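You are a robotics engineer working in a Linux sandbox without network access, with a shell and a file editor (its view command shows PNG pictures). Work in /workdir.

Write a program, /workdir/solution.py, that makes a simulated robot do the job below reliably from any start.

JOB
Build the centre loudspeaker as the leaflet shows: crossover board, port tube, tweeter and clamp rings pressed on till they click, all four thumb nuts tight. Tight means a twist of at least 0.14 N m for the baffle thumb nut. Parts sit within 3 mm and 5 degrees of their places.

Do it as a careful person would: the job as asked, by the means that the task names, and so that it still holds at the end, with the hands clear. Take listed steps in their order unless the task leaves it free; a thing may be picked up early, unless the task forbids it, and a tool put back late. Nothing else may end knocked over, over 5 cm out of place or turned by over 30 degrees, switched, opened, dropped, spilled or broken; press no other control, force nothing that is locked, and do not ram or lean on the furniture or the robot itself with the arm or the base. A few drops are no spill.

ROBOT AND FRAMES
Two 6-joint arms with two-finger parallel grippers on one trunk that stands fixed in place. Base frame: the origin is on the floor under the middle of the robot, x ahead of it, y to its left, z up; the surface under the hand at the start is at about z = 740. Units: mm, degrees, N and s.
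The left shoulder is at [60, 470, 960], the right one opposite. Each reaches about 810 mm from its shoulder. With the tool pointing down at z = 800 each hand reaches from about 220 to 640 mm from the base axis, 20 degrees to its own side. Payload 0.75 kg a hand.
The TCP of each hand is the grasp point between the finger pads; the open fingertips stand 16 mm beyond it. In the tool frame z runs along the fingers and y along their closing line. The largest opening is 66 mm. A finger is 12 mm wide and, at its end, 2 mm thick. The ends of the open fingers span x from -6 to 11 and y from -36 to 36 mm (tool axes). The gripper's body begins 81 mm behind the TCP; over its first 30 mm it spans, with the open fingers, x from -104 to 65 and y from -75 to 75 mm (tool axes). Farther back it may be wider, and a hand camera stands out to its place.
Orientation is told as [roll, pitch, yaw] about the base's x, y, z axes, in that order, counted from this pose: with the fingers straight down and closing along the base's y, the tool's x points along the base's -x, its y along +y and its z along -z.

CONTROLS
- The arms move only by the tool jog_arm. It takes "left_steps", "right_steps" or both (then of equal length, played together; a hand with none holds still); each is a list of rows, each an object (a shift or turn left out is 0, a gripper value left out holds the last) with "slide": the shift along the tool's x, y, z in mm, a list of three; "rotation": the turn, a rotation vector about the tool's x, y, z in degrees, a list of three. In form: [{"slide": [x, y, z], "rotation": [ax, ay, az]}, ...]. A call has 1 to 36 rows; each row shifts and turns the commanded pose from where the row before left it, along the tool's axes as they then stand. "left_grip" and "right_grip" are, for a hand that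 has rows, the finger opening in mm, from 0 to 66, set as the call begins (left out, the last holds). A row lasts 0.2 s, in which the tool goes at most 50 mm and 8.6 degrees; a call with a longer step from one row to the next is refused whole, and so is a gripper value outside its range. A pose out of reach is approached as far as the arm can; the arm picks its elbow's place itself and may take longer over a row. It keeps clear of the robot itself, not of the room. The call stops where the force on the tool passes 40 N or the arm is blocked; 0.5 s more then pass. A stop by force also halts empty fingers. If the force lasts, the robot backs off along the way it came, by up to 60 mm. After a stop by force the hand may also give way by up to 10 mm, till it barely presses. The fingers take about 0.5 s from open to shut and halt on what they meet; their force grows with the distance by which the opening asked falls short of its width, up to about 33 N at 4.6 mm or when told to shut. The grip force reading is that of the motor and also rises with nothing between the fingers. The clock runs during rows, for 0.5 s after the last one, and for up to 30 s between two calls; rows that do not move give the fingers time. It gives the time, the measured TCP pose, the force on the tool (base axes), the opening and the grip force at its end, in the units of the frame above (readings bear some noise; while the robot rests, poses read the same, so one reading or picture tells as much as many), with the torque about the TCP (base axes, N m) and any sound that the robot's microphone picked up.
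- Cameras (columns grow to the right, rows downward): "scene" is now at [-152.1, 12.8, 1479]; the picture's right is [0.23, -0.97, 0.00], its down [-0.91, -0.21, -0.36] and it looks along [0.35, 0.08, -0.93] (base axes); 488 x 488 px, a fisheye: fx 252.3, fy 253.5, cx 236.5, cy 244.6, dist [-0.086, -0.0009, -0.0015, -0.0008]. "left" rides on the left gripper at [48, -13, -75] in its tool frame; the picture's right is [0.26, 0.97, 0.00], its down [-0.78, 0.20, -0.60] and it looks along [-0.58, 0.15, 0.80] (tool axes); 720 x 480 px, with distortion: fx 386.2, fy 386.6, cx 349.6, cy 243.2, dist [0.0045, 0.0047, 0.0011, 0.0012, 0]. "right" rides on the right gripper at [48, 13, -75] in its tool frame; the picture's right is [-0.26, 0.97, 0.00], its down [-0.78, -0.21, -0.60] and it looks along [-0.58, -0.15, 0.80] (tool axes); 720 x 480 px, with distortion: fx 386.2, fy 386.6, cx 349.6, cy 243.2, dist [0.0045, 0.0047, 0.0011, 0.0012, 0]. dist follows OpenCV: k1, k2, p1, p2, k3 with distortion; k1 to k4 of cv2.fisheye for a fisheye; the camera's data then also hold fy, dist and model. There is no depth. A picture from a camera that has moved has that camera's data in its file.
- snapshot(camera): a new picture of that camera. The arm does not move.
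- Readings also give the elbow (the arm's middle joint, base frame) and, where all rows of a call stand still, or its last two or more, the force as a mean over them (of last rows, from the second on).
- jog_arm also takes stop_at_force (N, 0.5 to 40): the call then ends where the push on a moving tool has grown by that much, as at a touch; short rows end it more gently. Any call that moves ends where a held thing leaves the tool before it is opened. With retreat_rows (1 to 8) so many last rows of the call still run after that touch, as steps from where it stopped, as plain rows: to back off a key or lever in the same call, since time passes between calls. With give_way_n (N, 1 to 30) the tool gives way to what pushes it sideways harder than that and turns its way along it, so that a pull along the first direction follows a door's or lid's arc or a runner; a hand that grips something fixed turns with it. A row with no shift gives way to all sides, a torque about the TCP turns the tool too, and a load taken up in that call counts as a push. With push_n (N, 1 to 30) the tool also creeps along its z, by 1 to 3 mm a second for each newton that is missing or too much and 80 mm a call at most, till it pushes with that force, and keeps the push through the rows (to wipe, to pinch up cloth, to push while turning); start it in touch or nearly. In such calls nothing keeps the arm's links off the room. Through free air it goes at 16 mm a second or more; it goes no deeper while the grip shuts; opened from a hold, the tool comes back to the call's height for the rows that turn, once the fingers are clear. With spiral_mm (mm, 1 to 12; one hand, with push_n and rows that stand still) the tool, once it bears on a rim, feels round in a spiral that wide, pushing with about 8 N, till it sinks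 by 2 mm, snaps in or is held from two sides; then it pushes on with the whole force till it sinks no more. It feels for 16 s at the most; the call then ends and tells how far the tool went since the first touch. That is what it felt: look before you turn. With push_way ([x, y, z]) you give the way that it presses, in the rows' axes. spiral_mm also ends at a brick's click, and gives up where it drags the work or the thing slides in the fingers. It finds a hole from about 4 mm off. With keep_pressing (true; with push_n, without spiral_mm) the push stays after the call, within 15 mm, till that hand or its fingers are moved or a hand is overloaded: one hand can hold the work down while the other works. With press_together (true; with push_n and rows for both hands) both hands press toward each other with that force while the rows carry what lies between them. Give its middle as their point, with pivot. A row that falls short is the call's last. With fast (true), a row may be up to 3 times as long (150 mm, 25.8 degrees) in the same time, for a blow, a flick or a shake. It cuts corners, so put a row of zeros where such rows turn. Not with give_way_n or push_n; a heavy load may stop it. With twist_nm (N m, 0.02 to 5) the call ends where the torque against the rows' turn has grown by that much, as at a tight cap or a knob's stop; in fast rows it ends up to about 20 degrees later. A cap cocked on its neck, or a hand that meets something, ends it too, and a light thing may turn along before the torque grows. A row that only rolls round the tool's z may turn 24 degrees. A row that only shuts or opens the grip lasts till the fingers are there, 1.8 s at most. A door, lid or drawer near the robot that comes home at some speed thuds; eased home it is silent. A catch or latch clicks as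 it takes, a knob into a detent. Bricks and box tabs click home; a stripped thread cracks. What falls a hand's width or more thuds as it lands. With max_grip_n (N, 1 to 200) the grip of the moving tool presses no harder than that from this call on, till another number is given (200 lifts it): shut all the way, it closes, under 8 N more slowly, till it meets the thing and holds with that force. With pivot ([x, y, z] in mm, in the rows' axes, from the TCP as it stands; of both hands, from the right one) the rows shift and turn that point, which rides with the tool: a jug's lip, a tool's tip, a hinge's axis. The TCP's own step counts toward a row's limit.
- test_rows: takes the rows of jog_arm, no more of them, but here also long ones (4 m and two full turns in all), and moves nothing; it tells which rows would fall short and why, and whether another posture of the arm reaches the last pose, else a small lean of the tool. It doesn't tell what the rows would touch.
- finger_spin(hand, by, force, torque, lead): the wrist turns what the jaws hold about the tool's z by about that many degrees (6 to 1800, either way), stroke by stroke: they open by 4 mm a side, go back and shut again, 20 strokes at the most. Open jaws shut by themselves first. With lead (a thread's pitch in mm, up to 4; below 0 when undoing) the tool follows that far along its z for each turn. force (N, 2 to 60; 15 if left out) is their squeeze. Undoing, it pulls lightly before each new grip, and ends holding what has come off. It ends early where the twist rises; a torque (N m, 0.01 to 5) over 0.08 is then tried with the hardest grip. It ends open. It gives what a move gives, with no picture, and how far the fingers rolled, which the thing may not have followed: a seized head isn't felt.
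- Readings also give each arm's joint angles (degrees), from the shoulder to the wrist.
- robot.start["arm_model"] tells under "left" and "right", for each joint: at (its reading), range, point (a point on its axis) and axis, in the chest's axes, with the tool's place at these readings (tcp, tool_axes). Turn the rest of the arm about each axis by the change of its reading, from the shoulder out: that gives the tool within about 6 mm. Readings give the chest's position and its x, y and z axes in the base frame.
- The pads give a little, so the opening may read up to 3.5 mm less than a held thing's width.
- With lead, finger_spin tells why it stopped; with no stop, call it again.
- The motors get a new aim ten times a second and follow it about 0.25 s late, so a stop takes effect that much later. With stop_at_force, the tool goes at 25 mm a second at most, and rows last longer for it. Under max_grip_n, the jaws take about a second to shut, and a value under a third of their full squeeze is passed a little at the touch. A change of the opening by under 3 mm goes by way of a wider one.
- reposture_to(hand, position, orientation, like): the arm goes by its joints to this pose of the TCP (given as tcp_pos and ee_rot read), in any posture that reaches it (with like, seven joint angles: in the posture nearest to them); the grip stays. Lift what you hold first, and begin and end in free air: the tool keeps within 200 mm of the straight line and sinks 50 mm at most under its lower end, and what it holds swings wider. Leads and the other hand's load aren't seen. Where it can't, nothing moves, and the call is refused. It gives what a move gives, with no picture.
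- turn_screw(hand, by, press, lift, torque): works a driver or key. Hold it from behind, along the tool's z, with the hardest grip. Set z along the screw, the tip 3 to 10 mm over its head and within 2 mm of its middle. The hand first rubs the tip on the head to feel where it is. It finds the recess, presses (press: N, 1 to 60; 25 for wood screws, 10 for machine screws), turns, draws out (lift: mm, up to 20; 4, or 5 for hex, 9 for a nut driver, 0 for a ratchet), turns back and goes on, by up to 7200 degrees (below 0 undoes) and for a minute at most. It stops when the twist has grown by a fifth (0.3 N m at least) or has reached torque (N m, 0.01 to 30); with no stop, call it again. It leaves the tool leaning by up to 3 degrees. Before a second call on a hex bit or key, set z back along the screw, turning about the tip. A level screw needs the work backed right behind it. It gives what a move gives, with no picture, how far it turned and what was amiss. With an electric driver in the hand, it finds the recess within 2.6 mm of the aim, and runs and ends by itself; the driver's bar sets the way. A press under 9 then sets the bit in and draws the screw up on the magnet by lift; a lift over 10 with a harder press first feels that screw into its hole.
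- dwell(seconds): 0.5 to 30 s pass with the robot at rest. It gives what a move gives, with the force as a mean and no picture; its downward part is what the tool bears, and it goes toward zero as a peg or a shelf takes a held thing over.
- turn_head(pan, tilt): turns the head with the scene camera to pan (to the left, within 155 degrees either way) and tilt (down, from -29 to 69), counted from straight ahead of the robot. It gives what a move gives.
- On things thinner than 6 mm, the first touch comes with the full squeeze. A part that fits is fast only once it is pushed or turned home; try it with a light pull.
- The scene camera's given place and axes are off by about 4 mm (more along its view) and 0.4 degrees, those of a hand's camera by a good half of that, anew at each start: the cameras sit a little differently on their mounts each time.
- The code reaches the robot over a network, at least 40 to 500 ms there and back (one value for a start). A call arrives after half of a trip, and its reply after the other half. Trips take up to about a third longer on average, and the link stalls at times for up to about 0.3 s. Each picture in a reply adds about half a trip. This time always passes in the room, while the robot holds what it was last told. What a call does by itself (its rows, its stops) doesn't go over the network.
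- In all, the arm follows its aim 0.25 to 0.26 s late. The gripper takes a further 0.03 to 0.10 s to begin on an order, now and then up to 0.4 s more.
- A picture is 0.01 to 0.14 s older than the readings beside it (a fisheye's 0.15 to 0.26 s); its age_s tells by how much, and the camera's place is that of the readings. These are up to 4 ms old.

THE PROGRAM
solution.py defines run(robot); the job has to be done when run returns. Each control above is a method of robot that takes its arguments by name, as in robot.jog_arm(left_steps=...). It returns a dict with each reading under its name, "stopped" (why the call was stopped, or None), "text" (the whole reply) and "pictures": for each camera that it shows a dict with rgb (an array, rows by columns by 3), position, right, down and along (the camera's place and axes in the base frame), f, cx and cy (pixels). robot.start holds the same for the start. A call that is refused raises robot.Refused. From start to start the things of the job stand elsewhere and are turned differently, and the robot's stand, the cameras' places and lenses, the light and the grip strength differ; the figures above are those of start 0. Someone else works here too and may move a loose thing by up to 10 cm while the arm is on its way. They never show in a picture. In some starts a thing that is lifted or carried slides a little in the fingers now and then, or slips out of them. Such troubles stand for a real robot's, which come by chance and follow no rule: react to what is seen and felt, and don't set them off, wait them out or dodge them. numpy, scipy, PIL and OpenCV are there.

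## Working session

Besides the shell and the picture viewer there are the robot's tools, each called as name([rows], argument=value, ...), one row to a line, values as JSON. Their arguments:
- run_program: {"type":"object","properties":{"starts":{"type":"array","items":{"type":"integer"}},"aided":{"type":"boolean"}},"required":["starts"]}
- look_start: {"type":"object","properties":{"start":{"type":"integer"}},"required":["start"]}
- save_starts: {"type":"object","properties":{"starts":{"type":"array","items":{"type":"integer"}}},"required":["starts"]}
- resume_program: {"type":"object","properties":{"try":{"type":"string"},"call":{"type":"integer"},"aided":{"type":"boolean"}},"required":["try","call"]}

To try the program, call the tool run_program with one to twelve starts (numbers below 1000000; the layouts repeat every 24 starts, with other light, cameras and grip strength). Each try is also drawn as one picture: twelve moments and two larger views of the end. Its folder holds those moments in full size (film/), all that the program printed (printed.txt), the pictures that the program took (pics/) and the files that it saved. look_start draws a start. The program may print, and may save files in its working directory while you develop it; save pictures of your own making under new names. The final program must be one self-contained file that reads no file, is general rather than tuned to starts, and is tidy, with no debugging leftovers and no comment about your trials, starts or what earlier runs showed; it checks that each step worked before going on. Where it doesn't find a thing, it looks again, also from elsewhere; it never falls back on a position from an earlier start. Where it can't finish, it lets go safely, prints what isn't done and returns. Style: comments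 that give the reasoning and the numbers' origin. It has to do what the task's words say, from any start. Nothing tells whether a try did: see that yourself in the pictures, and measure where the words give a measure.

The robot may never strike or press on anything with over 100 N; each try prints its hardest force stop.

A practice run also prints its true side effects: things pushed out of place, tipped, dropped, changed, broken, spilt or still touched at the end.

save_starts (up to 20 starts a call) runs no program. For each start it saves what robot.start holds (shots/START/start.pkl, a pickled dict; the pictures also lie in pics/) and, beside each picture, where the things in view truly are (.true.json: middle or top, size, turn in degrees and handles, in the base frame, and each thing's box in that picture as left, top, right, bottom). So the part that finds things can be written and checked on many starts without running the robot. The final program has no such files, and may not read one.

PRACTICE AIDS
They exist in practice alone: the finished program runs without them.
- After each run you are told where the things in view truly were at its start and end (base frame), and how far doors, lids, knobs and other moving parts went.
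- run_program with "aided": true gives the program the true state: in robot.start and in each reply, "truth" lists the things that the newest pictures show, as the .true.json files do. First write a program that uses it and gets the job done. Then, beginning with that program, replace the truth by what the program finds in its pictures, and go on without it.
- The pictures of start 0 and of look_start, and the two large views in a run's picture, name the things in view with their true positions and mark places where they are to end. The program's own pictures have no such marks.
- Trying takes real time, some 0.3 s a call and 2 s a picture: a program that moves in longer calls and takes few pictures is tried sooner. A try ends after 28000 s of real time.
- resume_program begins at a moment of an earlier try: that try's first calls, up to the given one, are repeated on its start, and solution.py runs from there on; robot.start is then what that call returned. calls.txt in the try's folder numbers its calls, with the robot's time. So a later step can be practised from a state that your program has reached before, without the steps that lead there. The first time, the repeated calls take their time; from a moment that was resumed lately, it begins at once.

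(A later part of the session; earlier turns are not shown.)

```bash
cd /workdir && cat t25.py t38.py sum.sh pr.py lg.sh harness.py
```

```text
from dev import *
LAY=pickle.load(open('tmp/layouts.pkl','rb'));NM={'board':BOARD,'brace':BRACE,'pad':PAD,'nut':NUT,'tweeter':TWEETER,'tube':TUBE,'woofer':WOOFER,'ring':RING,'front':BAFFLE}
class Rb: pass
def make(st,cls):
    r=Rb();r.start=pickle.load(open(f'shots/{st}/start.pkl','rb'));b=cls(r);T=LAY[st];g=lambda n:[t for t in T if n in t['name']];P=lambda t,a=0:flat_pose(*t['centre'][:2],740,t['yaw']+a);W=b.world
    pan=P(g('panel')[0],90) if g('panel') else P(g('front')[0])@shift(0,-75);dr=P(g('driver')[0],90) if g('driver') else shift(round((pan[0,3]-430)/50)*50+420,round((pan[1,3]-395)/50)*50-240,740)
    W.trays=[Thing('d',tray_shape(135,125,NESTS),dr),Thing('p',tray_shape(150,140),pan)];b.cabinet=Thing('cab',CABINET,truecab(T));W.edge=shift(round((dr[0,3]-420)/50)*50+230,0,740)
    W.things=W.trays+[b.cabinet,Thing('l',leaflet_shape(),shift(W.edge[0,3]+460,pan[1,3]-330,740))]+[Part(K,tpose(t)@shift(z=4*(20<t['tilt']<160))@lying(K,min((0,*K.tips),key=lambda a:abs(a-t['tilt'])))) for n,K in NM.items() for t in g(n) if 'foot_top_z' in t];b.world.edge
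    for a in b.arms:a.sample.free=clear_of_fingers(a.sample,a.mount,66)
    return b
if __name__=='__main__':
  for st in range(24):
    b=make(st,Workplace);t0=time.time();p=b.plan_slide();t1=time.time()
    try: arm,tool,n=b.wall_grasp(p);w=(arm.side,n,len(p),apply(inv(b.cabinet.pose)@tool,TIP)[:2].round(),round(180-tilt_of(tool)))
    except Trouble: w=None
    print(st,'e%d'%b.world.edge[0,3],p[0].round(),p[-1].round(),'strain %.1f'%b.strain(p[-1:])[0],distances(placed(p[-1:],STUDS)).min(0).max().round(),'way',b.in_the_way(p).any(0).sum(),*w or '-','%.1f'%(t1-t0),end=' ')
    b.cabinet.pose=pose_of(p[-1]);b.world.things=[t for t in b.world.things if not isinstance(t,Part) or t.kind in(BAFFLE,BRACE)]
    for K in (BOARD,BRACE,BAFFLE):
        part=(b.world.parts(K) or [Part(K,shift(0,0,0))])[0];L=grasps(b.arms,part,b.cabinet.pose@K.seats[0],ROOM_TO_LEAVE);pr=best_pair(grasps(b.arms,part,part.pose,ROOM_TO_TAKE) if K is not BOARD else L,L)
        print(pr and '%s%d/%.0f'%(pr[1].arm.side[0],round(180-tilt_of(pr[1].tool)),pr[1].cost),end=' ')
    print()
"""dry planning on all layouts"""
import sys,dev,builtins,time
from dev import *
from t25 import make
G=Job.__init__.__globals__;G['N']=lambda:0
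class Dry(Job):
    def pick(s,part,g): s.ev.append('%s%d'%(g.arm.side[0],round(180-tilt_of(g.tool))))
    def carry(s,part,ways):
        for take,pose,gap in ways:
            s.ev.append('[%s %s%d%s]'%(part.name.split()[-1],take.arm.side[0],round(180-tilt_of(take.tool)),'' if part.upright else ' %d>%d'%(tilt_of(part.pose),round(tilt_of(pose)))));part.pose=pose;return True
        return False
    def slide(s,path): a,t,n=s.wall_grasp(path);s.cabinet.pose=pose_of(path[n-1]);s.ev.append('slide')
    def measure_cabinet(s): pass
    def recheck(s,p): pass
    def watch(s,*a): pass
    def find_again(s,p): s.ev.append('RAKE')
    def use(s,a): return a
def go(st):
    b=make(st,Dry);b.ev=[];b.world.cabinet=b.cabinet;t0=time.time()
    for a in b.arms: a.travel=a.glide=a.creep=lambda *x,**k:None
    try: b.draw_near()
    except Trouble as e: b.ev.append('!!'+str(e))
    b.ev.append('s%.0f'%b.strain(place_of(b.cabinet.pose)[None])[0])
    for K in KINDS:
        for seat in K.seats[:len(b.world.parts(K))]:
            try: part,take,leave=b.choose(K,seat)
            except Stuck as e: b.ev.append('!!!%s %s'%(e,[p.middle.round()[:2].tolist() for p in b.world.loose(K)]));continue
            aim=inv(b.cabinet.pose)@leave.tool@inv(take.tool)@part.pose
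            b.ev.append(K.name.split()[-1][:3]+('/%d'%round(tilt_of(aim)) if K is PAD else '')+':%s%d'%(take.arm.side[0],round(180-tilt_of(take.tool))));part.seat=seat;part.pose=b.cabinet.pose@seat
    return '%d %s %.0fs'%(st,' '.join(e for e in b.ev[b.ev.index('slide')+1 if 'slide' in b.ev else 0:] if ':' not in e),time.time()-t0)
if __name__=='__main__':
    G['print']=lambda *a,**k:None
    from multiprocessing import Pool
    for l in Pool(2).imap(go,[int(a) for a in sys.argv[1:]] or range(24)): builtins.print(l,flush=True)
for d in /workdir/runs/$1_*; do echo "## $d"; grep -E "^Trying|^  at|^DONE|^END|Error|Stuck|Trouble|REFUSED|heard=[a-z]*(pop|thud|crack)|force on the tool|blocked" $d/out.txt | cut -c1-150 | tr '\n' '|' | sed 's/Trying again: //g; s/|  at/ @/g' | cut -c1-${2:-1200}; echo; grep STEP $d/out.txt | tail -1; done
import glob,sys,re
for f in sorted(glob.glob(f'runs/{sys.argv[1]}_*/out.txt')):
    t=open(f).read();print(f[14:-8],'carry',t.count('carry '),' '.join('%s%d'%(b.split('\n')[0].split()[-2][:3],b.count('  over ')) for b in t.split('STEP ')[1:]))
# lg.sh RUN FROM TO [filter-out]
sed -n "/$2/,/$3/p" /workdir/runs/$1/out.txt | grep -vE "${4:-^$}" | sed 's/  */ /g; s/\[ /[/g; s/ \]/]/g; s/np.float64//g; s/-0\. /0 /g; s/0\. /0 /g; s/jog_arm stopped=//' | cut -c1-170
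# ---- development harness (not part of the final program) ----
import pickle as _pk, io as _io, sys as _sys, time as _time, traceback as _tb, contextlib as _cl, base64 as _b64, zlib as _zl, os as _os
np.set_printoptions(suppress=True,linewidth=200,precision=2)
class Rec:
    def __init__(s,robot):
        s._r=robot;s.start=robot.start;s.Refused=robot.Refused;s.log=[('start',{},s._slim(robot.start))];s.truth=[];s._t(robot.start)
    def _slim(s,r):
        r=dict(r);r['pictures']={k:{**p,'rgb':None} for k,p in r.get('pictures',{}).items()};return r
    def _t(s,r):
        if r.get('truth'): s.truth=r['truth']
    def __getattr__(s,n):
        f=getattr(s._r,n)
        def call(**kw):
            try: r=f(**kw)
            except s.Refused as e: s.log.append((n,kw,{'refused':str(e)}));print('REFUSED',e);raise
            s.log.append((n,kw,s._slim(r)));s._t(r)
            if r.get('stopped') or r.get('heard'): print('  [%d] %s stopped=%s heard=%s'%(len(s.log)-1,n,str(r.get('stopped'))[:110],r.get('heard')))
            return r
        return call
def N(): return len(REC.log)-1
_BLANK=np.zeros((480,720,3),np.uint8)
class _P(_pk.Pickler):
    def persistent_id(s,o):
        if isinstance(o,Rec): return 'ROBOT'
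        if isinstance(o,np.ndarray) and o.ndim==3 and o.size>5e5: return '_BLANK'
        return _NAMED.get(id(o))
class _U(_pk.Unpickler):
    def persistent_load(s,k): return REC if k=='ROBOT' else globals()[k]
def checkpoint(obj,name):
    global _NAMED
    _NAMED={id(v):k for k,v in globals().items() if not k.startswith('_') and k!='REC' and ((isinstance(v,type) and v.__module__==Rec.__module__) or (k.isupper() and type(v).__module__==Rec.__module__))}
    b=_io.BytesIO();_P(b).dump(obj);CHECK.append((name,N(),b.getvalue()));print('== checkpoint',name,'call',N(),'real %.0f'%(_time.time()-_T0))
def restore():
    b=_U(_io.BytesIO(_zl.decompress(_b64.b64decode(STATE)))).load() if STATE else None
    for p in b.world.parts() if b else (): p.shape=p.kind.body
    return b
CHECK=[];FITS=[]
def _spy(name):
    f=getattr(View,name);depth=_spy.depth
    def g(s,shape,*a,**k):
        depth[0]+=1
        try: r=f(s,shape,*a,**k)
        finally: depth[0]-=1
        if not depth[0] and hasattr(s,'_n'):
            px=s.project(apply(r.pose,s.visible(shape,r.pose,k.get('cover',a[2] if len(a)>2 and name!='scan' else ()))[:,:3]));FITS.append((s._n,px[s.sees(px)].astype(np.float16),r.share,r.count,r.pose))
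        return r
    setattr(View,name,g)
_spy.depth=[0]
for _n in ('fit','locate','scan'): _spy(_n)
_vi=View.__init__
def _vinit(s,*a,**k): _vi(s,*a,**k);s._n=N()
View.__init__=_vinit
LOOKS=[];_al=Arm.look
def _look(s):
    v=_al(s);LOOKS.append(dict(n=N(),camera=v.camera,mount=s.mount,gap=s.gap,side=s.side));return v
Arm.look=_look
def run(robot):
    global REC,_T0
    cv2.setNumThreads(1)
    REC=Rec(robot);_T0=_time.time();fake=getattr(robot,'fake',0)==1
    try:
        with (_cl.nullcontext() if fake else _cl.redirect_stdout(open('out.txt','w',buffering=1))):
            try: body(REC)
            except Exception: print(_tb.format_exc())
            import resource;print('END calls',N(),'MB',resource.getrusage(0).ru_maxrss//1024,'real %.0f cpu %.0f'%(_time.time()-_T0,_time.process_time()))
    finally:
        if not fake: _pk.dump(dict(log=REC.log,check=CHECK,fits=FITS,looks=LOOKS,moves=MOVES),open('log.pkl','wb'))
TRUE={}
def _t(s,r):
    if r.get('truth'):
        s.truth=r['truth']
        for t in r['truth']:
            if 'centre' in t:
                L=TRUE.setdefault(t['name'],[]);L[:]=[o for o in L if norm(np.subtract(o['centre'],t['centre']))>8]+[t]
Rec._t=_t
def report(b):
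    for p in b.world.parts():
        T=[t for n,L in TRUE.items() if p.name in n and (p.kind is not BAFFLE or 'front' in n) for t in L]
        t=min(T,key=lambda t:norm(t['centre']-p.middle),default=None)
        print('  %-16s'%p.name,p.middle.round(),'tilt %.0f'%tilt_of(p.pose),t and ('err',(p.middle-t['centre']).round(1),t['tilt'],p.kind.period and round(wrap(heading(p.pose[:,0])-t['yaw'],p.kind.period),1)))
def rel(b,name):
    T=REC.truth;c=[t for t in T if 'cabinet' in t['name']] or TRUE['speaker cabinet'][-1:]
    C=flat_pose(*c[0]['centre'][:2],740,c[0]['yaw'])@shift(6,0,0)
    print('  TRUE',name,[(apply(inv(C),t['centre']).round(1).tolist(),np.subtract(t['foot_top_z'],740).tolist(),t['tilt'],round(wrap(t['yaw']-c[0]['yaw']))) for t in T if name in t['name'] and abs(apply(inv(C),t['centre'])[1])<60 and abs(apply(inv(C),t['centre'])[0])<150])
MOVES=[];_af=Arm.follow;_aj=Arm.jog
def _jog(s,aims,*a,**k):
    s._sent=aims[-1].copy() if len(aims) else None;return _aj(s,aims,*a,**k)
def _follow(s,path,*a,**k):
    m=dict(side=s.side,q0=s.joints.copy(),a0=s.aim.copy(),goal=path[-1].copy(),rows=len(path),k=k,load=s.load and s.load.name);r=_af(s,path,*a,**k)
    m.update(n=N(),sent=s._sent,q=s.joints.copy(),f=r[s.side+'_force'],m=r[s.side+'_moment']);MOVES.append(m);return r
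Arm.follow=_follow;Arm.jog=_jog
```

```bash
cd /workdir && sed -i "s/tray_shape(150,140),pan/tray_shape(150,140,bars=BARS),pan/" t25.py && (OMP_NUM_THREADS=1 python3 t38.py > tmp/dry.txt 2>&1 &) ; cat src/i_arm.py src/n_job.py src/o_steps.py src/z_run.py
```

```text
# ----------------------------------------------------------------------------
# One arm. Poses here are the true ones of the fingers, not the readings.
# ----------------------------------------------------------------------------

# The joints' ranges, less a margin. The elbow and the wrist stay bent: near a
# straight one, friction alone reads as a force that stops the arm.
JOINT_RANGE = np.array([(-120, 120), (-60, 69.5), (34, 158), (-120, 120),
                        (14, 123), (-172, 172)]).T
REACH = 580.0  # of the wrist from the shoulder; the elbow is then at 45 degrees
TRUNK = 195.0, 845.0  # x and z of the corner of the robot's body, plus 30 mm
CRUISE = TABLE + STUD_TOP + 40  # the height at which all on the bench is cleared
ROW = np.array([45.0, 8.0])  # a row's shift and turn, just inside the limits
STIFFNESS = np.array([1.9, 3.6, 6.5, 1.0, 3.5, 0.2])  # of the joints, in N m a degree


def dead_band(joints):
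    """How far the command runs ahead of each joint, turning down and up.

    The figures come from stepping each joint to and fro. The shoulder's
    friction and sag grow with the moment of the arm's weight.
    """
    out = norm(links("left", joints)[4][:2, 3] - shoulder("left")[:2]) / REACH
    return (np.array([-0.19, -1.7 - 1.35 * out ** 2, -0.68, -0.15, -0.05, -0.14]),
            np.array([0.19, 0.15 - 0.3 * out ** 2, -0.2, 0.15, 0.12, 0.14]))


class Arm:
    def __init__(self, robot, side, calibration, world):
        self.robot = robot
        self.side = side
        self.calibration = calibration
        self.world = world
        self.mount = calibration.mounts[side]  # the camera, seen from the fingers
        self.load = None  # the thing in the fingers
        self.hold = None  # and its pose in the tool's frame
        self.sample = View(robot.start["pictures"][side])  # its lens and its tints
        self.clicked = False  # whether the last sound of a catch was it taking
        self.take(robot.start)
        self.relax()

    # -- Readings --

    def take(self, reply):
        self.joints = inverse(self.side, read_pose(self.side, reply))
        self.gap = reply[self.side + "_finger_gap"]
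        self.force = np.array(reply[self.side + "_force"])
        if reply.get("stopped"):
            self.relax()
        self.twist = -read_pose(self.side, reply)[:3, 2] @ reply[self.side + "_moment"]
        for sound in re.findall("click|snap|pop", str(reply.get("heard"))):
            self.clicked = sound != "pop"
        if self.load:
            self.load.pose = self.pose() @ self.hold
            if self.gap < EMPTY:
                part, self.load = self.load, None
                raise Lost(part, "slipped out of the fingers")
        return reply

    def relax(self):
        """Tell where the command is after a stop, from the joints' torques."""
        torques = -np.degrees(jacobian(self.side, self.joints)[:3].T @ self.force) / 1000
        down, up = dead_band(self.joints)
        lead = (down + up) / 2
        for n in (1, 2):
            # Friction bears up to 2 N m; within it, play makes a joint softer.
            excess = torques[n] - 2.0
            lead[n] = up[n] + excess / STIFFNESS[n] / (1 if excess > 0 else 0.7)
        self.aim = self.joints + lead

    def pose(self, joints=None):
        joints = self.joints if joints is None else joints
        return self.calibration.camera(self.side, joints) @ inv(self.mount)

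    def look(self):
        """A picture from the hand camera, with its calibrated pose."""
        view = View(self.robot.snapshot(camera=self.side)["pictures"][self.side])
        self.joints = inverse(self.side,
                              view.given @ inv(self.calibration.mounts[self.side]))
        view.side, view.joints, view.wood = self.side, self.joints, self.sample.wood
        view.camera = self.calibration.camera(self.side, self.joints)
        view.free = clear_of_fingers(view, self.mount, self.gap)
        return view

    def find_fingers(self, views):
        """Learn where the camera sits from the open fingers in its pictures."""
        mount = self.calibration.mounts[self.side] @ motion(
            self.calibration.errors[self.side][6])
        shifts = []
        for view in views:
            view = copy.copy(view)
            view.camera, view.free = mount, np.ones_like(view.free)
            fit = view.locate(finger_shape(self.gap), np.eye(4),
                              (1.5, 1.5, 1.5, 0.01, 0.01, 0.01))
            if fit.good(0.7):
                shifts.append(fit.pose[:3, 3])
        if shifts:
            self.mount = shift(*-np.median(shifts, axis=0)) @ mount
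        self.sample.free = clear_of_fingers(self.sample, self.mount, OPEN)

    def preview(self, pose):
        """A view that tells what the open hand would have in sight from a pose."""
        self.sample.camera = pose @ self.mount
        return self.sample

    # -- Planning --

    def solve(self, pose):
        """The joint readings at which the fingers truly have a pose."""
        asked = pose
        for _ in range(5):
            joints = inverse(self.side, asked, JOINT_RANGE[0, 2] + 2)
            asked = pose @ inv(self.pose(joints)) @ forward(self.side, joints)
        return joints

    def stretch(self, pose):
        return norm(pose[:3, 3] - HAND * pose[:3, 2] - shoulder(self.side))

    def reaches(self, pose, reach=REACH):
        """Whether a pose is in reach, with some room for corrections."""
        if self.stretch(pose) > reach or (pose[0, 3] < TRUNK[0] + 135 and (
                self.points(pose, 40)[:, ::2] < TRUNK).all(1).any()):
            return False

        def spare(joints):
            return np.minimum(joints - JOINT_RANGE[0], JOINT_RANGE[1] - joints)

        # Only near a limit is it worth reckoning with this arm's own errors.
        rough = (spare(inverse(self.side, pose)) / (3, 3, 3, 12, 8, 12)).min()
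        return rough > 1 or rough > -0.5 and bool(
            (spare(self.solve(pose)) > (1, 1, 1, 5, 2, 5)).all())

    def effort(self, pose):
        """A cost that grows as the arm stretches and the wrist twists."""
        joints = inverse(self.side, pose)
        return (max(self.stretch(pose) - 500, 0) / 40) ** 2 + abs(joints[3]) / 40 \
            + (joints[5] / 130) ** 2

    def points(self, pose, gap=None, margin=0.0):
        """Points on the gripper at a pose, and on what it holds."""
        points = gripper_points(self.side, round(self.gap if gap is None else gap), margin)
        if self.load and gap is None:
            points = np.vstack([points,
                                apply(self.hold, self.load.shape.samples[:, :3])])
        return apply(pose, points)

    def raised(self, pose, by):
        """The pose higher up, and drawn in as far as the reach demands."""
        pose = shift(z=by) @ pose
        wrist = pose[:3, 3] - HAND * pose[:3, 2] - shoulder(self.side)
        excess = norm(wrist[:2]) - np.sqrt((REACH + 6) ** 2 - wrist[2] ** 2)
        return shift(*-unit(wrist[:2]) * max(excess, 0)) @ pose

    def backed(self, pose, by):
        """The pose drawn back along the fingers."""
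        return self.raised(pose @ shift(z=-by), 0)

    def line(self, start, goal, step=15.0):
        """Joints along a straight line between two poses."""
        change = difference(goal, start)
        count = int(max(norm(change[:3]), 3 * norm(change[3:])) / step) + 1
        return [self.solve(moved(start, change * (n + 1) / count))
                for n in range(count)]

    def sweep(self, start, goal):
        """Joints that turn evenly from start to goal, a row apart."""
        count = int(np.abs(goal - start).max() / ROW[1]) + 1
        while True:
            path = np.linspace(start, goal, count + 1)
            poses = [forward(self.side, joints) for joints in path]
            most = max((norm(difference(*pair).reshape(2, 3)) / ROW).max()
                       for pair in zip(poses, poses[1:]))
            if most < 0.95:
                return list(path[1:])
            count = int(count * most / 0.95) + 1

    def route(self, goal):
        """A way to a pose that keeps clear of all that is on the bench."""
        def clearance(path):
            return min(self.world.clearance(self.points(self.pose(joints)),
                                            (self.load,)) for joints in path)

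        start, end = self.pose(), self.solve(goal)
        direct = self.sweep(self.joints, end)
        if clearance(np.linspace(self.joints, end, 2 * len(direct) + 1)) > 25:
            return direct
        routes = []
        for extra, fold in ((0, 0), (40, 0), (40, 25), (90, 45)):
            up, over = (self.raised(pose, max(
                CRUISE + extra - self.points(pose)[:, 2].min(), 0))
                for pose in (start, goal))
            ends = self.solve(up), self.solve(over)
            middle = np.mean(ends, 0) + fold * np.array([0, -0.8, 1, 0, -0.2, 0])
            across = self.sweep(ends[0], middle) + self.sweep(middle, ends[1])
            routes.append((clearance(across), self.line(start, up, 35) + across
                           + self.line(over, goal, 25)))
            if routes[-1][0] > 22:
                break
        room, path = max(routes, key=lambda route: route[0])
        if room < 8:
            raise Trouble(f"the {self.side} hand has no free way")
        return path

    # -- Moving --

    def jog(self, aims, grip=None, rest=0, **options):
        """Send the command through some joint values, then rest some rows."""
        rows, reply = [], None
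        last = forward(self.side, self.aim)
        for aim in aims:
            aim = np.clip(aim, *JOINT_RANGE)
            change = difference(forward(self.side, aim), last)
            count = int((norm(change.reshape(2, 3)) / ROW).max()) + 1
            for _ in range(count):
                step = both_axes(last).T @ change / count
                rows.append({"slide": step[:3].tolist(), "rotation": step[3:].tolist()})
                last = moved(last, change / count)
            self.aim = aim
        rows += [{}] * rest
        if grip is not None:
            options[self.side + "_grip"] = float(grip)
        for first in range(0, len(rows), 36):
            options[self.side + "_steps"] = rows[first:first + 36]
            reply = self.take(self.robot.jog_arm(**options))
            if reply["stopped"]:
                break
        return reply

    def follow(self, path, push=None, touching=False, **options):
        """Move through joint values, leading each joint by its dead band.

        With push, the joints' springs are also wound up by the torques that
        press straight down with that many newtons.
        """
        aims, before = [], self.joints
        resting = np.clip(self.aim - before, *dead_band(before))[1]
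        for joints in path:
            down, up = dead_band(joints)
            change = joints - before
            lead = down + (up - down) * np.clip(0.5 + change / 0.15, 0, 1)
            # The shoulder's band is wide: it is not crossed for a trifle.
            if push is not None or change[1] > 0.03:
                resting = up[1]
            elif change[1] < -0.2:
                resting = down[1]
            lead[1] = resting
            if push:
                lead -= push * np.degrees(jacobian(self.side, joints)[2]) / 1000 / STIFFNESS
            aims.append(joints + lead)
            before = joints
        reply = self.jog(aims, **options)
        if not touching and push is None and not reply["stopped"]:
            # The command wanders by about half a millimetre a call. In free
            # air, the miss tells where it has got to.
            self.aim = self.joints + np.clip(
                self.aim - self.joints + 0.4 * (self.joints - before), down - 0.4, up + 0.4)
        return reply

    def roll(self, angle, **options):
        """Turn about the line from the wrist to the fingertips, by the wrist alone."""
        start, axis = forward(self.side, self.joints), unit(TIP + HAND * EZ)
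        return self.follow([inverse(self.side, start @ motion(np.r_[0, 0, 0, axis * part], TIP))
                            for part in np.linspace(0, angle, int(abs(angle) / 7.5) + 2)[1:]],
                           touching=True, **options)

    def roll_left(self, way=1):
        """How far the wrist can still roll, clockwise or the other way."""
        return JOINT_RANGE[1, 5] - 6 + way * SIDES[self.side] * self.joints[5]

    def grip(self, opening):
        return self.jog([], grip=np.clip(opening, 0, OPEN), rest=1)

    def ease(self):
        """Unwind the joints' springs, so that the hand presses on nothing."""
        self.jog([self.joints + np.mean(dead_band(self.joints), axis=0)])

    def travel(self, goal, **options):
        """Go to a pose in free air."""
        for _ in range(3):
            reply = self.follow(self.route(goal), rest=1, **options)
            if not reply["stopped"]:
                return
        raise Trouble(f"the {self.side} arm was stopped: {reply['stopped']}")

    def glide(self, goal, step=8.0, **options):
        """Go to a pose near by on a straight line."""
        return self.follow(self.line(self.pose(), goal, step), **options)

    def miss(self, goal, point=TIP):
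        """The step by which a point of the tool is short of its goal."""
        return difference(goal @ shift(*point), self.pose() @ shift(*point))

    def creep(self, goal, backs, way=EZ):
        """Near a pose in ever shorter steps, each making good the last one's miss."""
        for back in backs:
            self.glide(shift(*way * back) @ goal)

    def park(self):
        """Go out of the other arm's way and out of the head's view."""
        self.travel(flat_pose(300, 540 * SIDES[self.side], 1040) @ DOWN)

    def facing(self, target, yaw, tilt, distance, pixel=(350, 140)):
        """The pose that shows a point at a pixel, in the gap of the fingers.

        The fingers lean away from the shoulder by tilt.
        """
        out = heading(np.subtract(target, shoulder(self.side)))
        pose = rz(out) @ ry(-tilt) @ rz(yaw) @ DOWN
        ray = unit([(pixel[0] - 350) / 386, (pixel[1] - 243) / 386, 1])
        return shift(*(target - apply(pose @ self.mount, ray * distance))) @ pose


# ----------------------------------------------------------------------------
# Fitting the parts.
# ----------------------------------------------------------------------------

# Where to try for a hole, in turn. The parts have about 1 mm of play.
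PROBES = [(0, 0, 0)] * 2 + around(1.2, 0, 90) + around(2.2, 0)
THREAD = 6.0  # how far above its seat a nut meets the thread, whose pitch is 1 mm


def drop(kind):
    """How far a part goes into the baffle by itself, the fingertips staying over it."""
    tips = kind.seats[0][2, 3] + kind.grip[2]
    return FRONT + 3 - tips if kind in (TWEETER, TUBE, WOOFER) else 0.0


class Fitting(Workplace):
    def leaves(self, part, seat):
        """The grasps that can bring a part to a seat."""
< truncated lines 330-406 >
...is not behind the part's end.
        arm.travel(arm.raised(self.over(arm, seat, height) @ shift(15 * (kind is TUBE)), 0))
        self.look_at_both(arm, seat, fresh=True)

    def line_up(self, arm, seat):
        """Bring the load to just over the rim of its seat."""
        entry = arm.load.kind.entry
        arm.glide(self.over(arm, seat, entry + 9), 5)
        self.look_at_both(arm, seat)
        for height in (6, 4, 3, 2.5, 2.5):
            arm.glide(self.over(arm, seat, entry + height))
            if height < 5 and norm(self.offset(arm, seat)[:2]) < 0.7:
                break
        print('  over', height, self.offset(arm, seat).round(1))  #DBG

    def lower(self, arm, seat, height):
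        """Let the load down toward a height over its seat; how much higher it stays."""
        arm.glide(self.over(arm, seat, height), 3, push=0, rest=1)
        print('  lower', round(height, 1), self.offset(arm, seat).round(1), arm.force.round(), N())  #DBG
        return self.offset(arm, seat)[2] - height

    def descend(self, arm, seat):
        """Let the load down through the rim; False if it catches on the way."""
        kind = arm.load.kind
        rest = THREAD - 0.5 if kind is NUT else drop(kind)
        # The first steps are short, lest a part that has caught turn in the fingers.
        for height in kind.entry - np.array([7, 13, 27, 42, 57]):
            if height > rest + 5 and self.lower(arm, seat, height) > 3.5:
                return False
        if self.lower(arm, seat, rest - 1.5) > 4.5 and kind is BOARD and not arm.clicked:
            # Its holes have least play, and it is held firmly enough to be rubbed round.
            arm.jog([], rest=2, push_n=6, spiral_mm=3,
                    push_way=list(-forward(arm.side, arm.joints)[2, :3]))
            arm.relax()
            print('  feel', self.offset(arm, seat).round(1), arm.force.round(), N())  #DBG
        if kind is NUT and self.offset(arm, seat)[2] < rest + 3:
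            # It might as well have tipped and gone down beside the stud.
            self.look_at_both(arm, seat)
            print('  on stud', self.offset(arm, seat).round(1))  #DBG
            if norm(self.offset(arm, seat)[:2]) > 4.5 or tilt_of(arm.load.pose) > 10:
                return False
        return arm.clicked or self.offset(arm, seat)[2] < rest + 3

    def touch(self, arm, part, gap, turn=0):
        """Set the fingertips on a part's top; how much higher it is than believed."""
        top = apply(part.pose, (*part.kind.grip[:2], part.kind.top))
        tool = levelled(part.pose) @ inv(arm.hold)
        tool = rz(turn * np.sign(arm.roll_left(-1) - arm.roll_left())) @ tool
        lowest = min(BLADE[:2, 0], key=lambda corner: tool[2, :3] @ corner)
        point = TIP + (lowest - TIP) * min((180 - tilt_of(tool)) / 10, 1)
        tool = shift(*top - apply(tool, point)) @ tool
        if norm(arm.miss(tool)[:2]) > 45:
            self.use(arm).travel(arm.backed(tool, 80))
        arm.glide(shift(z=20) @ tool, grip=gap)
        arm.creep(tool, (9, 5, 3))
        arm.glide(shift(z=-3) @ tool, 2, push=0, rest=1)
        print('  touch', (-arm.miss(tool)[:3]).round(1), arm.force.round(), N())  #DBG
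        return -arm.miss(tool)[2]

    def bed_in(self, arm, pad, aim, gap):
        """Push a pad that was let go aslant up to its rib, till it feels flat."""
        tool = self.over(arm, aim, 0.5)
        way = np.sign(aim[0, 2]) * self.cabinet.pose[:3, 0]
        for beyond in np.add((4.5, 7, 10), (gap - PAD.width) / 2):
            arm.glide(tool, 6)
            arm.creep(tool, (beyond - 2, beyond, beyond, 0), way)
            arm.glide(arm.backed(tool, 35), 6)
            # A pad that still lies on a rib is 5 mm higher under one finger.
            high = self.touch(arm, pad, 22) > 2
            arm.glide(arm.backed(tool, 35), 6)
            arm.glide(arm.backed(tool, 80), grip=gap)
            if not high:
                return
        raise Trouble("the felt pad does not lie flat")

    def press(self, arm, most):
        """Press straight down, ever harder, until it has clicked."""
        if not arm.clicked:
            for force in span(4, most, 4):
                reply = arm.follow([arm.joints], push=force, rest=2)
                print('  press', force, apply(inv(self.cabinet.pose) @ arm.pose(), TIP).round(1), arm.force.round(), arm.gap)  #DBG
                if arm.clicked or reply["stopped"]:
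                    break
            arm.follow([arm.joints], push=0)
        return arm.clicked

    def press_home(self, arm, part):
        """Press on the top of a part that lies in its seat until it clicks."""
        for turn in (0, 25, -25):
            self.touch(arm, part, 2 * part.kind.crown - 2, turn)
            self.press(arm, 18)
            arm.glide(arm.backed(arm.pose(), 35), 6)
            if arm.clicked:
                return
        raise Trouble(f"the {part.name} does not click")

    def inspect(self, arm, part, seat, proud=0.0):
        """See that a part that was let go lies in its seat, or up to proud above."""
        def views():
            yield arm.look()
            yield from self.look_closely(apply(part.pose, EZ * kind.top), min(kind.size, 90), 3)

        kind, best = part.kind, Fit(part.pose)
        arm.grip(OPEN)
        for view in views():
            part.seat, part.pose = seat, self.cabinet.pose @ seat
            try:
                self.find_cabinet(view)
            finally:
                part.seat = None
            for spread in ((1, 1.5, 1), (1.5, 5, 4), (5, 3, 3)):
                fit = view.locate(kind.shape, part.pose, leeway(kind, seat, *spread),
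                                  self.world.cover(part, *self.world.things * (kind is BAFFLE)))
                miss = difference(inv(self.cabinet.pose) @ fit.pose, seat)
                print('  seen %.2f' % fit.share, fit.count, miss.round(1), N())  #DBG
                # The task allows 3 mm and 5 degrees, and a seat leaves less play than
                # that. So a part that has missed it shows by lying high or aslant.
                if (fit.good(max(best.share - 0.05, 0.66), 12) and miss[2] < 2.2 + proud
                        and norm(miss[3:]) < 3.5 + proud and norm(miss[:2]) < 5):
                    part.pose = fit.pose if miss[2] > 2.2 else part.pose
                    return
                best = fit if fit.good(best.share, 12) else best
        if best.good(0.66, 12):
            part.pose = best.pose
            raise Trouble(f"the {part.name} did not go all the way in")
        raise Lost(part, "is not to be seen in its place")

    def insert(self, kind, seat):
        """Take a part of a kind and put it into a seat; returns the part."""
        part, take, leave = self.choose(kind, seat)
        arm = self.use(take.arm)
        aim = inv(self.cabinet.pose) @ leave.tool @ inv(take.tool) @ part.pose
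        if kind is BAFFLE:
            # Once it is in the hand, it hides the cabinet from that hand.
            arm.travel(arm.raised(leave.tool, 60), grip=OPEN)
            self.find_cabinet(arm.look())
        self.pick(part, take)
        self.world.tried.append(leave.tool)
        arm.clicked = False
        for n, aside in enumerate(PROBES):
            if n % 4 == 0:
                self.stage(arm, aim)
            self.line_up(arm, shift(*aside) @ aim)
            if self.descend(arm, shift(*aside) @ aim):
                break
            arm.glide(shift(z=kind.entry + 4 - self.offset(arm, aim)[2]) @ arm.pose(), 4)
        else:
            raise Trouble(f"the {kind.name} does not go in")
        seat = seat @ rz(heading(aim[:, 1]) - 90)
        self.let_go(arm, leave.gap,
                    0 if kind is PAD else max(45, STUD_TOP + 5 - seat[2, 3] - kind.grip[2]))
        part.pose = self.cabinet.pose @ seat
        if kind is PAD:
            self.bed_in(arm, part, aim, leave.gap)
        if kind.crown and not arm.clicked:
            self.inspect(arm, part, shift(z=0.7) @ seat, proud=8)
            self.press_home(arm, part)
        if kind is NUT:
            seat = shift(z=THREAD) @ seat
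        self.inspect(arm, part, seat)
        part.seat = seat
        return part


# ----------------------------------------------------------------------------
# Running the nuts down and tightening them.
# ----------------------------------------------------------------------------

# The 0.14 N m asked for, 0.05 of the wrist's friction and 0.04 of noise.
TIGHT = 0.23
ROUND_NUT = NUT.width + 12  # an opening with which the fingers turn clear of a nut


def slack(nut):
    """How far a nut on its stud still is from the baffle."""
    return max(nut.seat[2, 3] - FRONT, 0.0)


class Job(Fitting):
    def at_nut(self, arm, nut, height):
        """The upright tool, rolled as it is, its tips at a height over the baffle."""
        return (flat_pose(*apply(self.cabinet.pose, (*nut.seat[:2, 3], FRONT + height)),
                          heading((arm.pose() @ DOWN)[:, 0])) @ DOWN @ shift(*-TIP))

    def find_nut(self, arm, nut):
        """See how high a nut is on its stud, and correct the cabinet's place by it."""
        view = arm.look()
        aside = 0.3 if self.find_cabinet(view) else 1.5
        for scale in (1, 3):
            fit = view.locate(NUT.shape, nut.pose,
                              leeway(NUT, nut.pose, scale * aside, scale / 2))
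            miss = difference(fit.pose, nut.pose)
            print('  nut %.2f' % fit.share, fit.count, round(slack(nut), 1), miss[:3].round(1), N())  #DBG
            if fit.good(0.55, 15):
                nut.seat = shift(z=miss[2]) @ nut.seat
                self.move_cabinet(shift(*miss[:2]) @ self.cabinet.pose)
                return True
        return False

    def roll_back(self, arm, nut, angle, height):
        """Open the fingers, turn them back for a new stroke and set them round a nut."""
        arm.grip(ROUND_NUT)
        # The hand sinks a little as it rolls; its tips must not sweep the baffle.
        if arm.miss(self.at_nut(arm, nut, 4))[2] > 0:
            arm.glide(self.at_nut(arm, nut, 9))
        arm.roll(-angle)
        if not self.find_nut(arm, nut) or norm(arm.miss(self.at_nut(arm, nut, 0))[:2]) > 6:
            raise Trouble("the thumb nut is not between the fingers")
        tool = self.at_nut(arm, nut, height + 0.7 * slack(nut))
        for _ in range(3):
            if norm(arm.miss(tool)[:2]) > 0.9 or abs(arm.miss(tool)[2]) > 1.7:
                arm.glide(tool)

    def spin(self, arm, nut):
        """Give a nut nearly a full turn; True if the fingers felt it stop."""
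        self.roll_back(arm, nut, arm.roll_left(-1), 6)
        nut.seat = shift(z=-min(arm.roll_left() / 360, slack(nut))) @ nut.seat
        self.move_cabinet(self.cabinet.pose)
        # A squeeze of about 4 N turns a free nut, and lets it sink in the fingers.
        arm.grip(NUT.width - 1.7)
        return bool(arm.roll(arm.roll_left(), twist_nm=0.07)["stopped"])

    def tighten(self, arm, nut):
        """Twist a nut with the full grip; False if it still turns freely."""
        self.roll_back(arm, nut, max(220 - arm.roll_left(), 0), 3.5)
        arm.grip(0)
        twists = []
        # The twist comes and goes as the pads ride over the knurl.
        while sum(np.greater(twists, TIGHT)) < 2 and arm.gap > NUT.width - 3:
            arm.roll(7)
            twists.append(arm.twist)
            if len(twists) > (26 if max(twists) > 0.14 else 5):
                break
        print('  twists', np.round(twists, 2), arm.gap, N())  #DBG
        arm.grip(ROUND_NUT)
        return sum(np.greater(twists, TIGHT)) == 2

    def screw_down(self, nut):
        """Run a nut down its stud and make it tight."""
        place = apply(nut.pose, EZ * 36)
        arm = self.use(self.arms[distances(place).argmin()])
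        arm.travel(flat_pose(*place, heading(place - shoulder(arm.side)))
                   @ DOWN @ shift(z=-TIP[2]), grip=OPEN)
        if not self.find_nut(arm, nut):
            seat = nut.seat
            self.inspect(arm, nut, seat, proud=THREAD)
            nut.seat = seat
            raise Trouble("the thumb nut is hard to make out")
        arm.glide(self.at_nut(arm, nut, 24))
        for stroke in range(16):
            # Seven strokes use up the thread, whatever the pictures say.
            stopped = self.spin(arm, nut)
            if (slack(nut) < (2 if stopped else 0.3) or stroke >= 7) and self.tighten(arm, nut):
                arm.glide(arm.backed(arm.pose(), 40), 6)
                arm.grip(OPEN)
                if self.find_nut(arm, nut) and slack(nut) < 2:
                    return
                break
        raise Trouble("a thumb nut does not get tight")

    def fit(self, kind, seat):
        """Carry out one step of the leaflet, or go on with it."""
        self.keep_station()
        begun = [part for part in self.world.fitted(kind)
                 if norm((part.seat - seat)[:2, 3]) < 1]
        part = begun[0] if begun else self.insert(kind, seat)
        if kind is NUT:
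            self.screw_down(part)


# ----------------------------------------------------------------------------
# The whole job.
# ----------------------------------------------------------------------------


def persist(job, step, *arguments, tries=6):
    """Carry out a step, putting right what goes wrong and trying again."""
    trouble, job.world.tried = None, []
    for _ in range(tries):
        try:
            if isinstance(trouble, Lost):
                job.find_again(trouble.part)
            job.free_hands()
            return step(*arguments)
        except Trouble as error:
            trouble = error
            print(f"Trying again: {trouble}.")
            print('  at', N())  #DBG
    raise Stuck(trouble)


def prepare(job):
    """Get to know the bench, and set the cabinet within reach."""
    for step in (job.find_large_things, job.calibrate, job.find_parts, job.draw_near):
        persist(job, step)
        checkpoint(job, step.__name__);step == job.find_parts and report(job)  #DBG


def build(job, steps):
    """Work through a list of steps, striking off each one that is done."""
    while steps:
        kind = steps[0][0];print('STEP', kind.name, N())  #DBG
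        persist(job, job.fit, *steps[0])
        del steps[0]
        rel(job, kind.name.split()[-1] if kind is not BAFFLE else 'front');checkpoint(job, kind.name.split()[-1] + str(len(job.world.fitted(kind))))  #DBG


def run(robot):
    job = Job(robot)
    steps = [(kind, seat) for kind in KINDS for seat in kind.seats]
    try:
        prepare(job)
        build(job, steps)
        print("The loudspeaker is built.")
    except (Stuck, robot.Refused) as error:
        print(f"Stopped: {error}. Not done: {', '.join(kind.name for kind, _ in steps)}.")
    with contextlib.suppress(Trouble, robot.Refused):
        job.free_hands()
    with contextlib.suppress(Trouble, robot.Refused):
        job.use(None)
```

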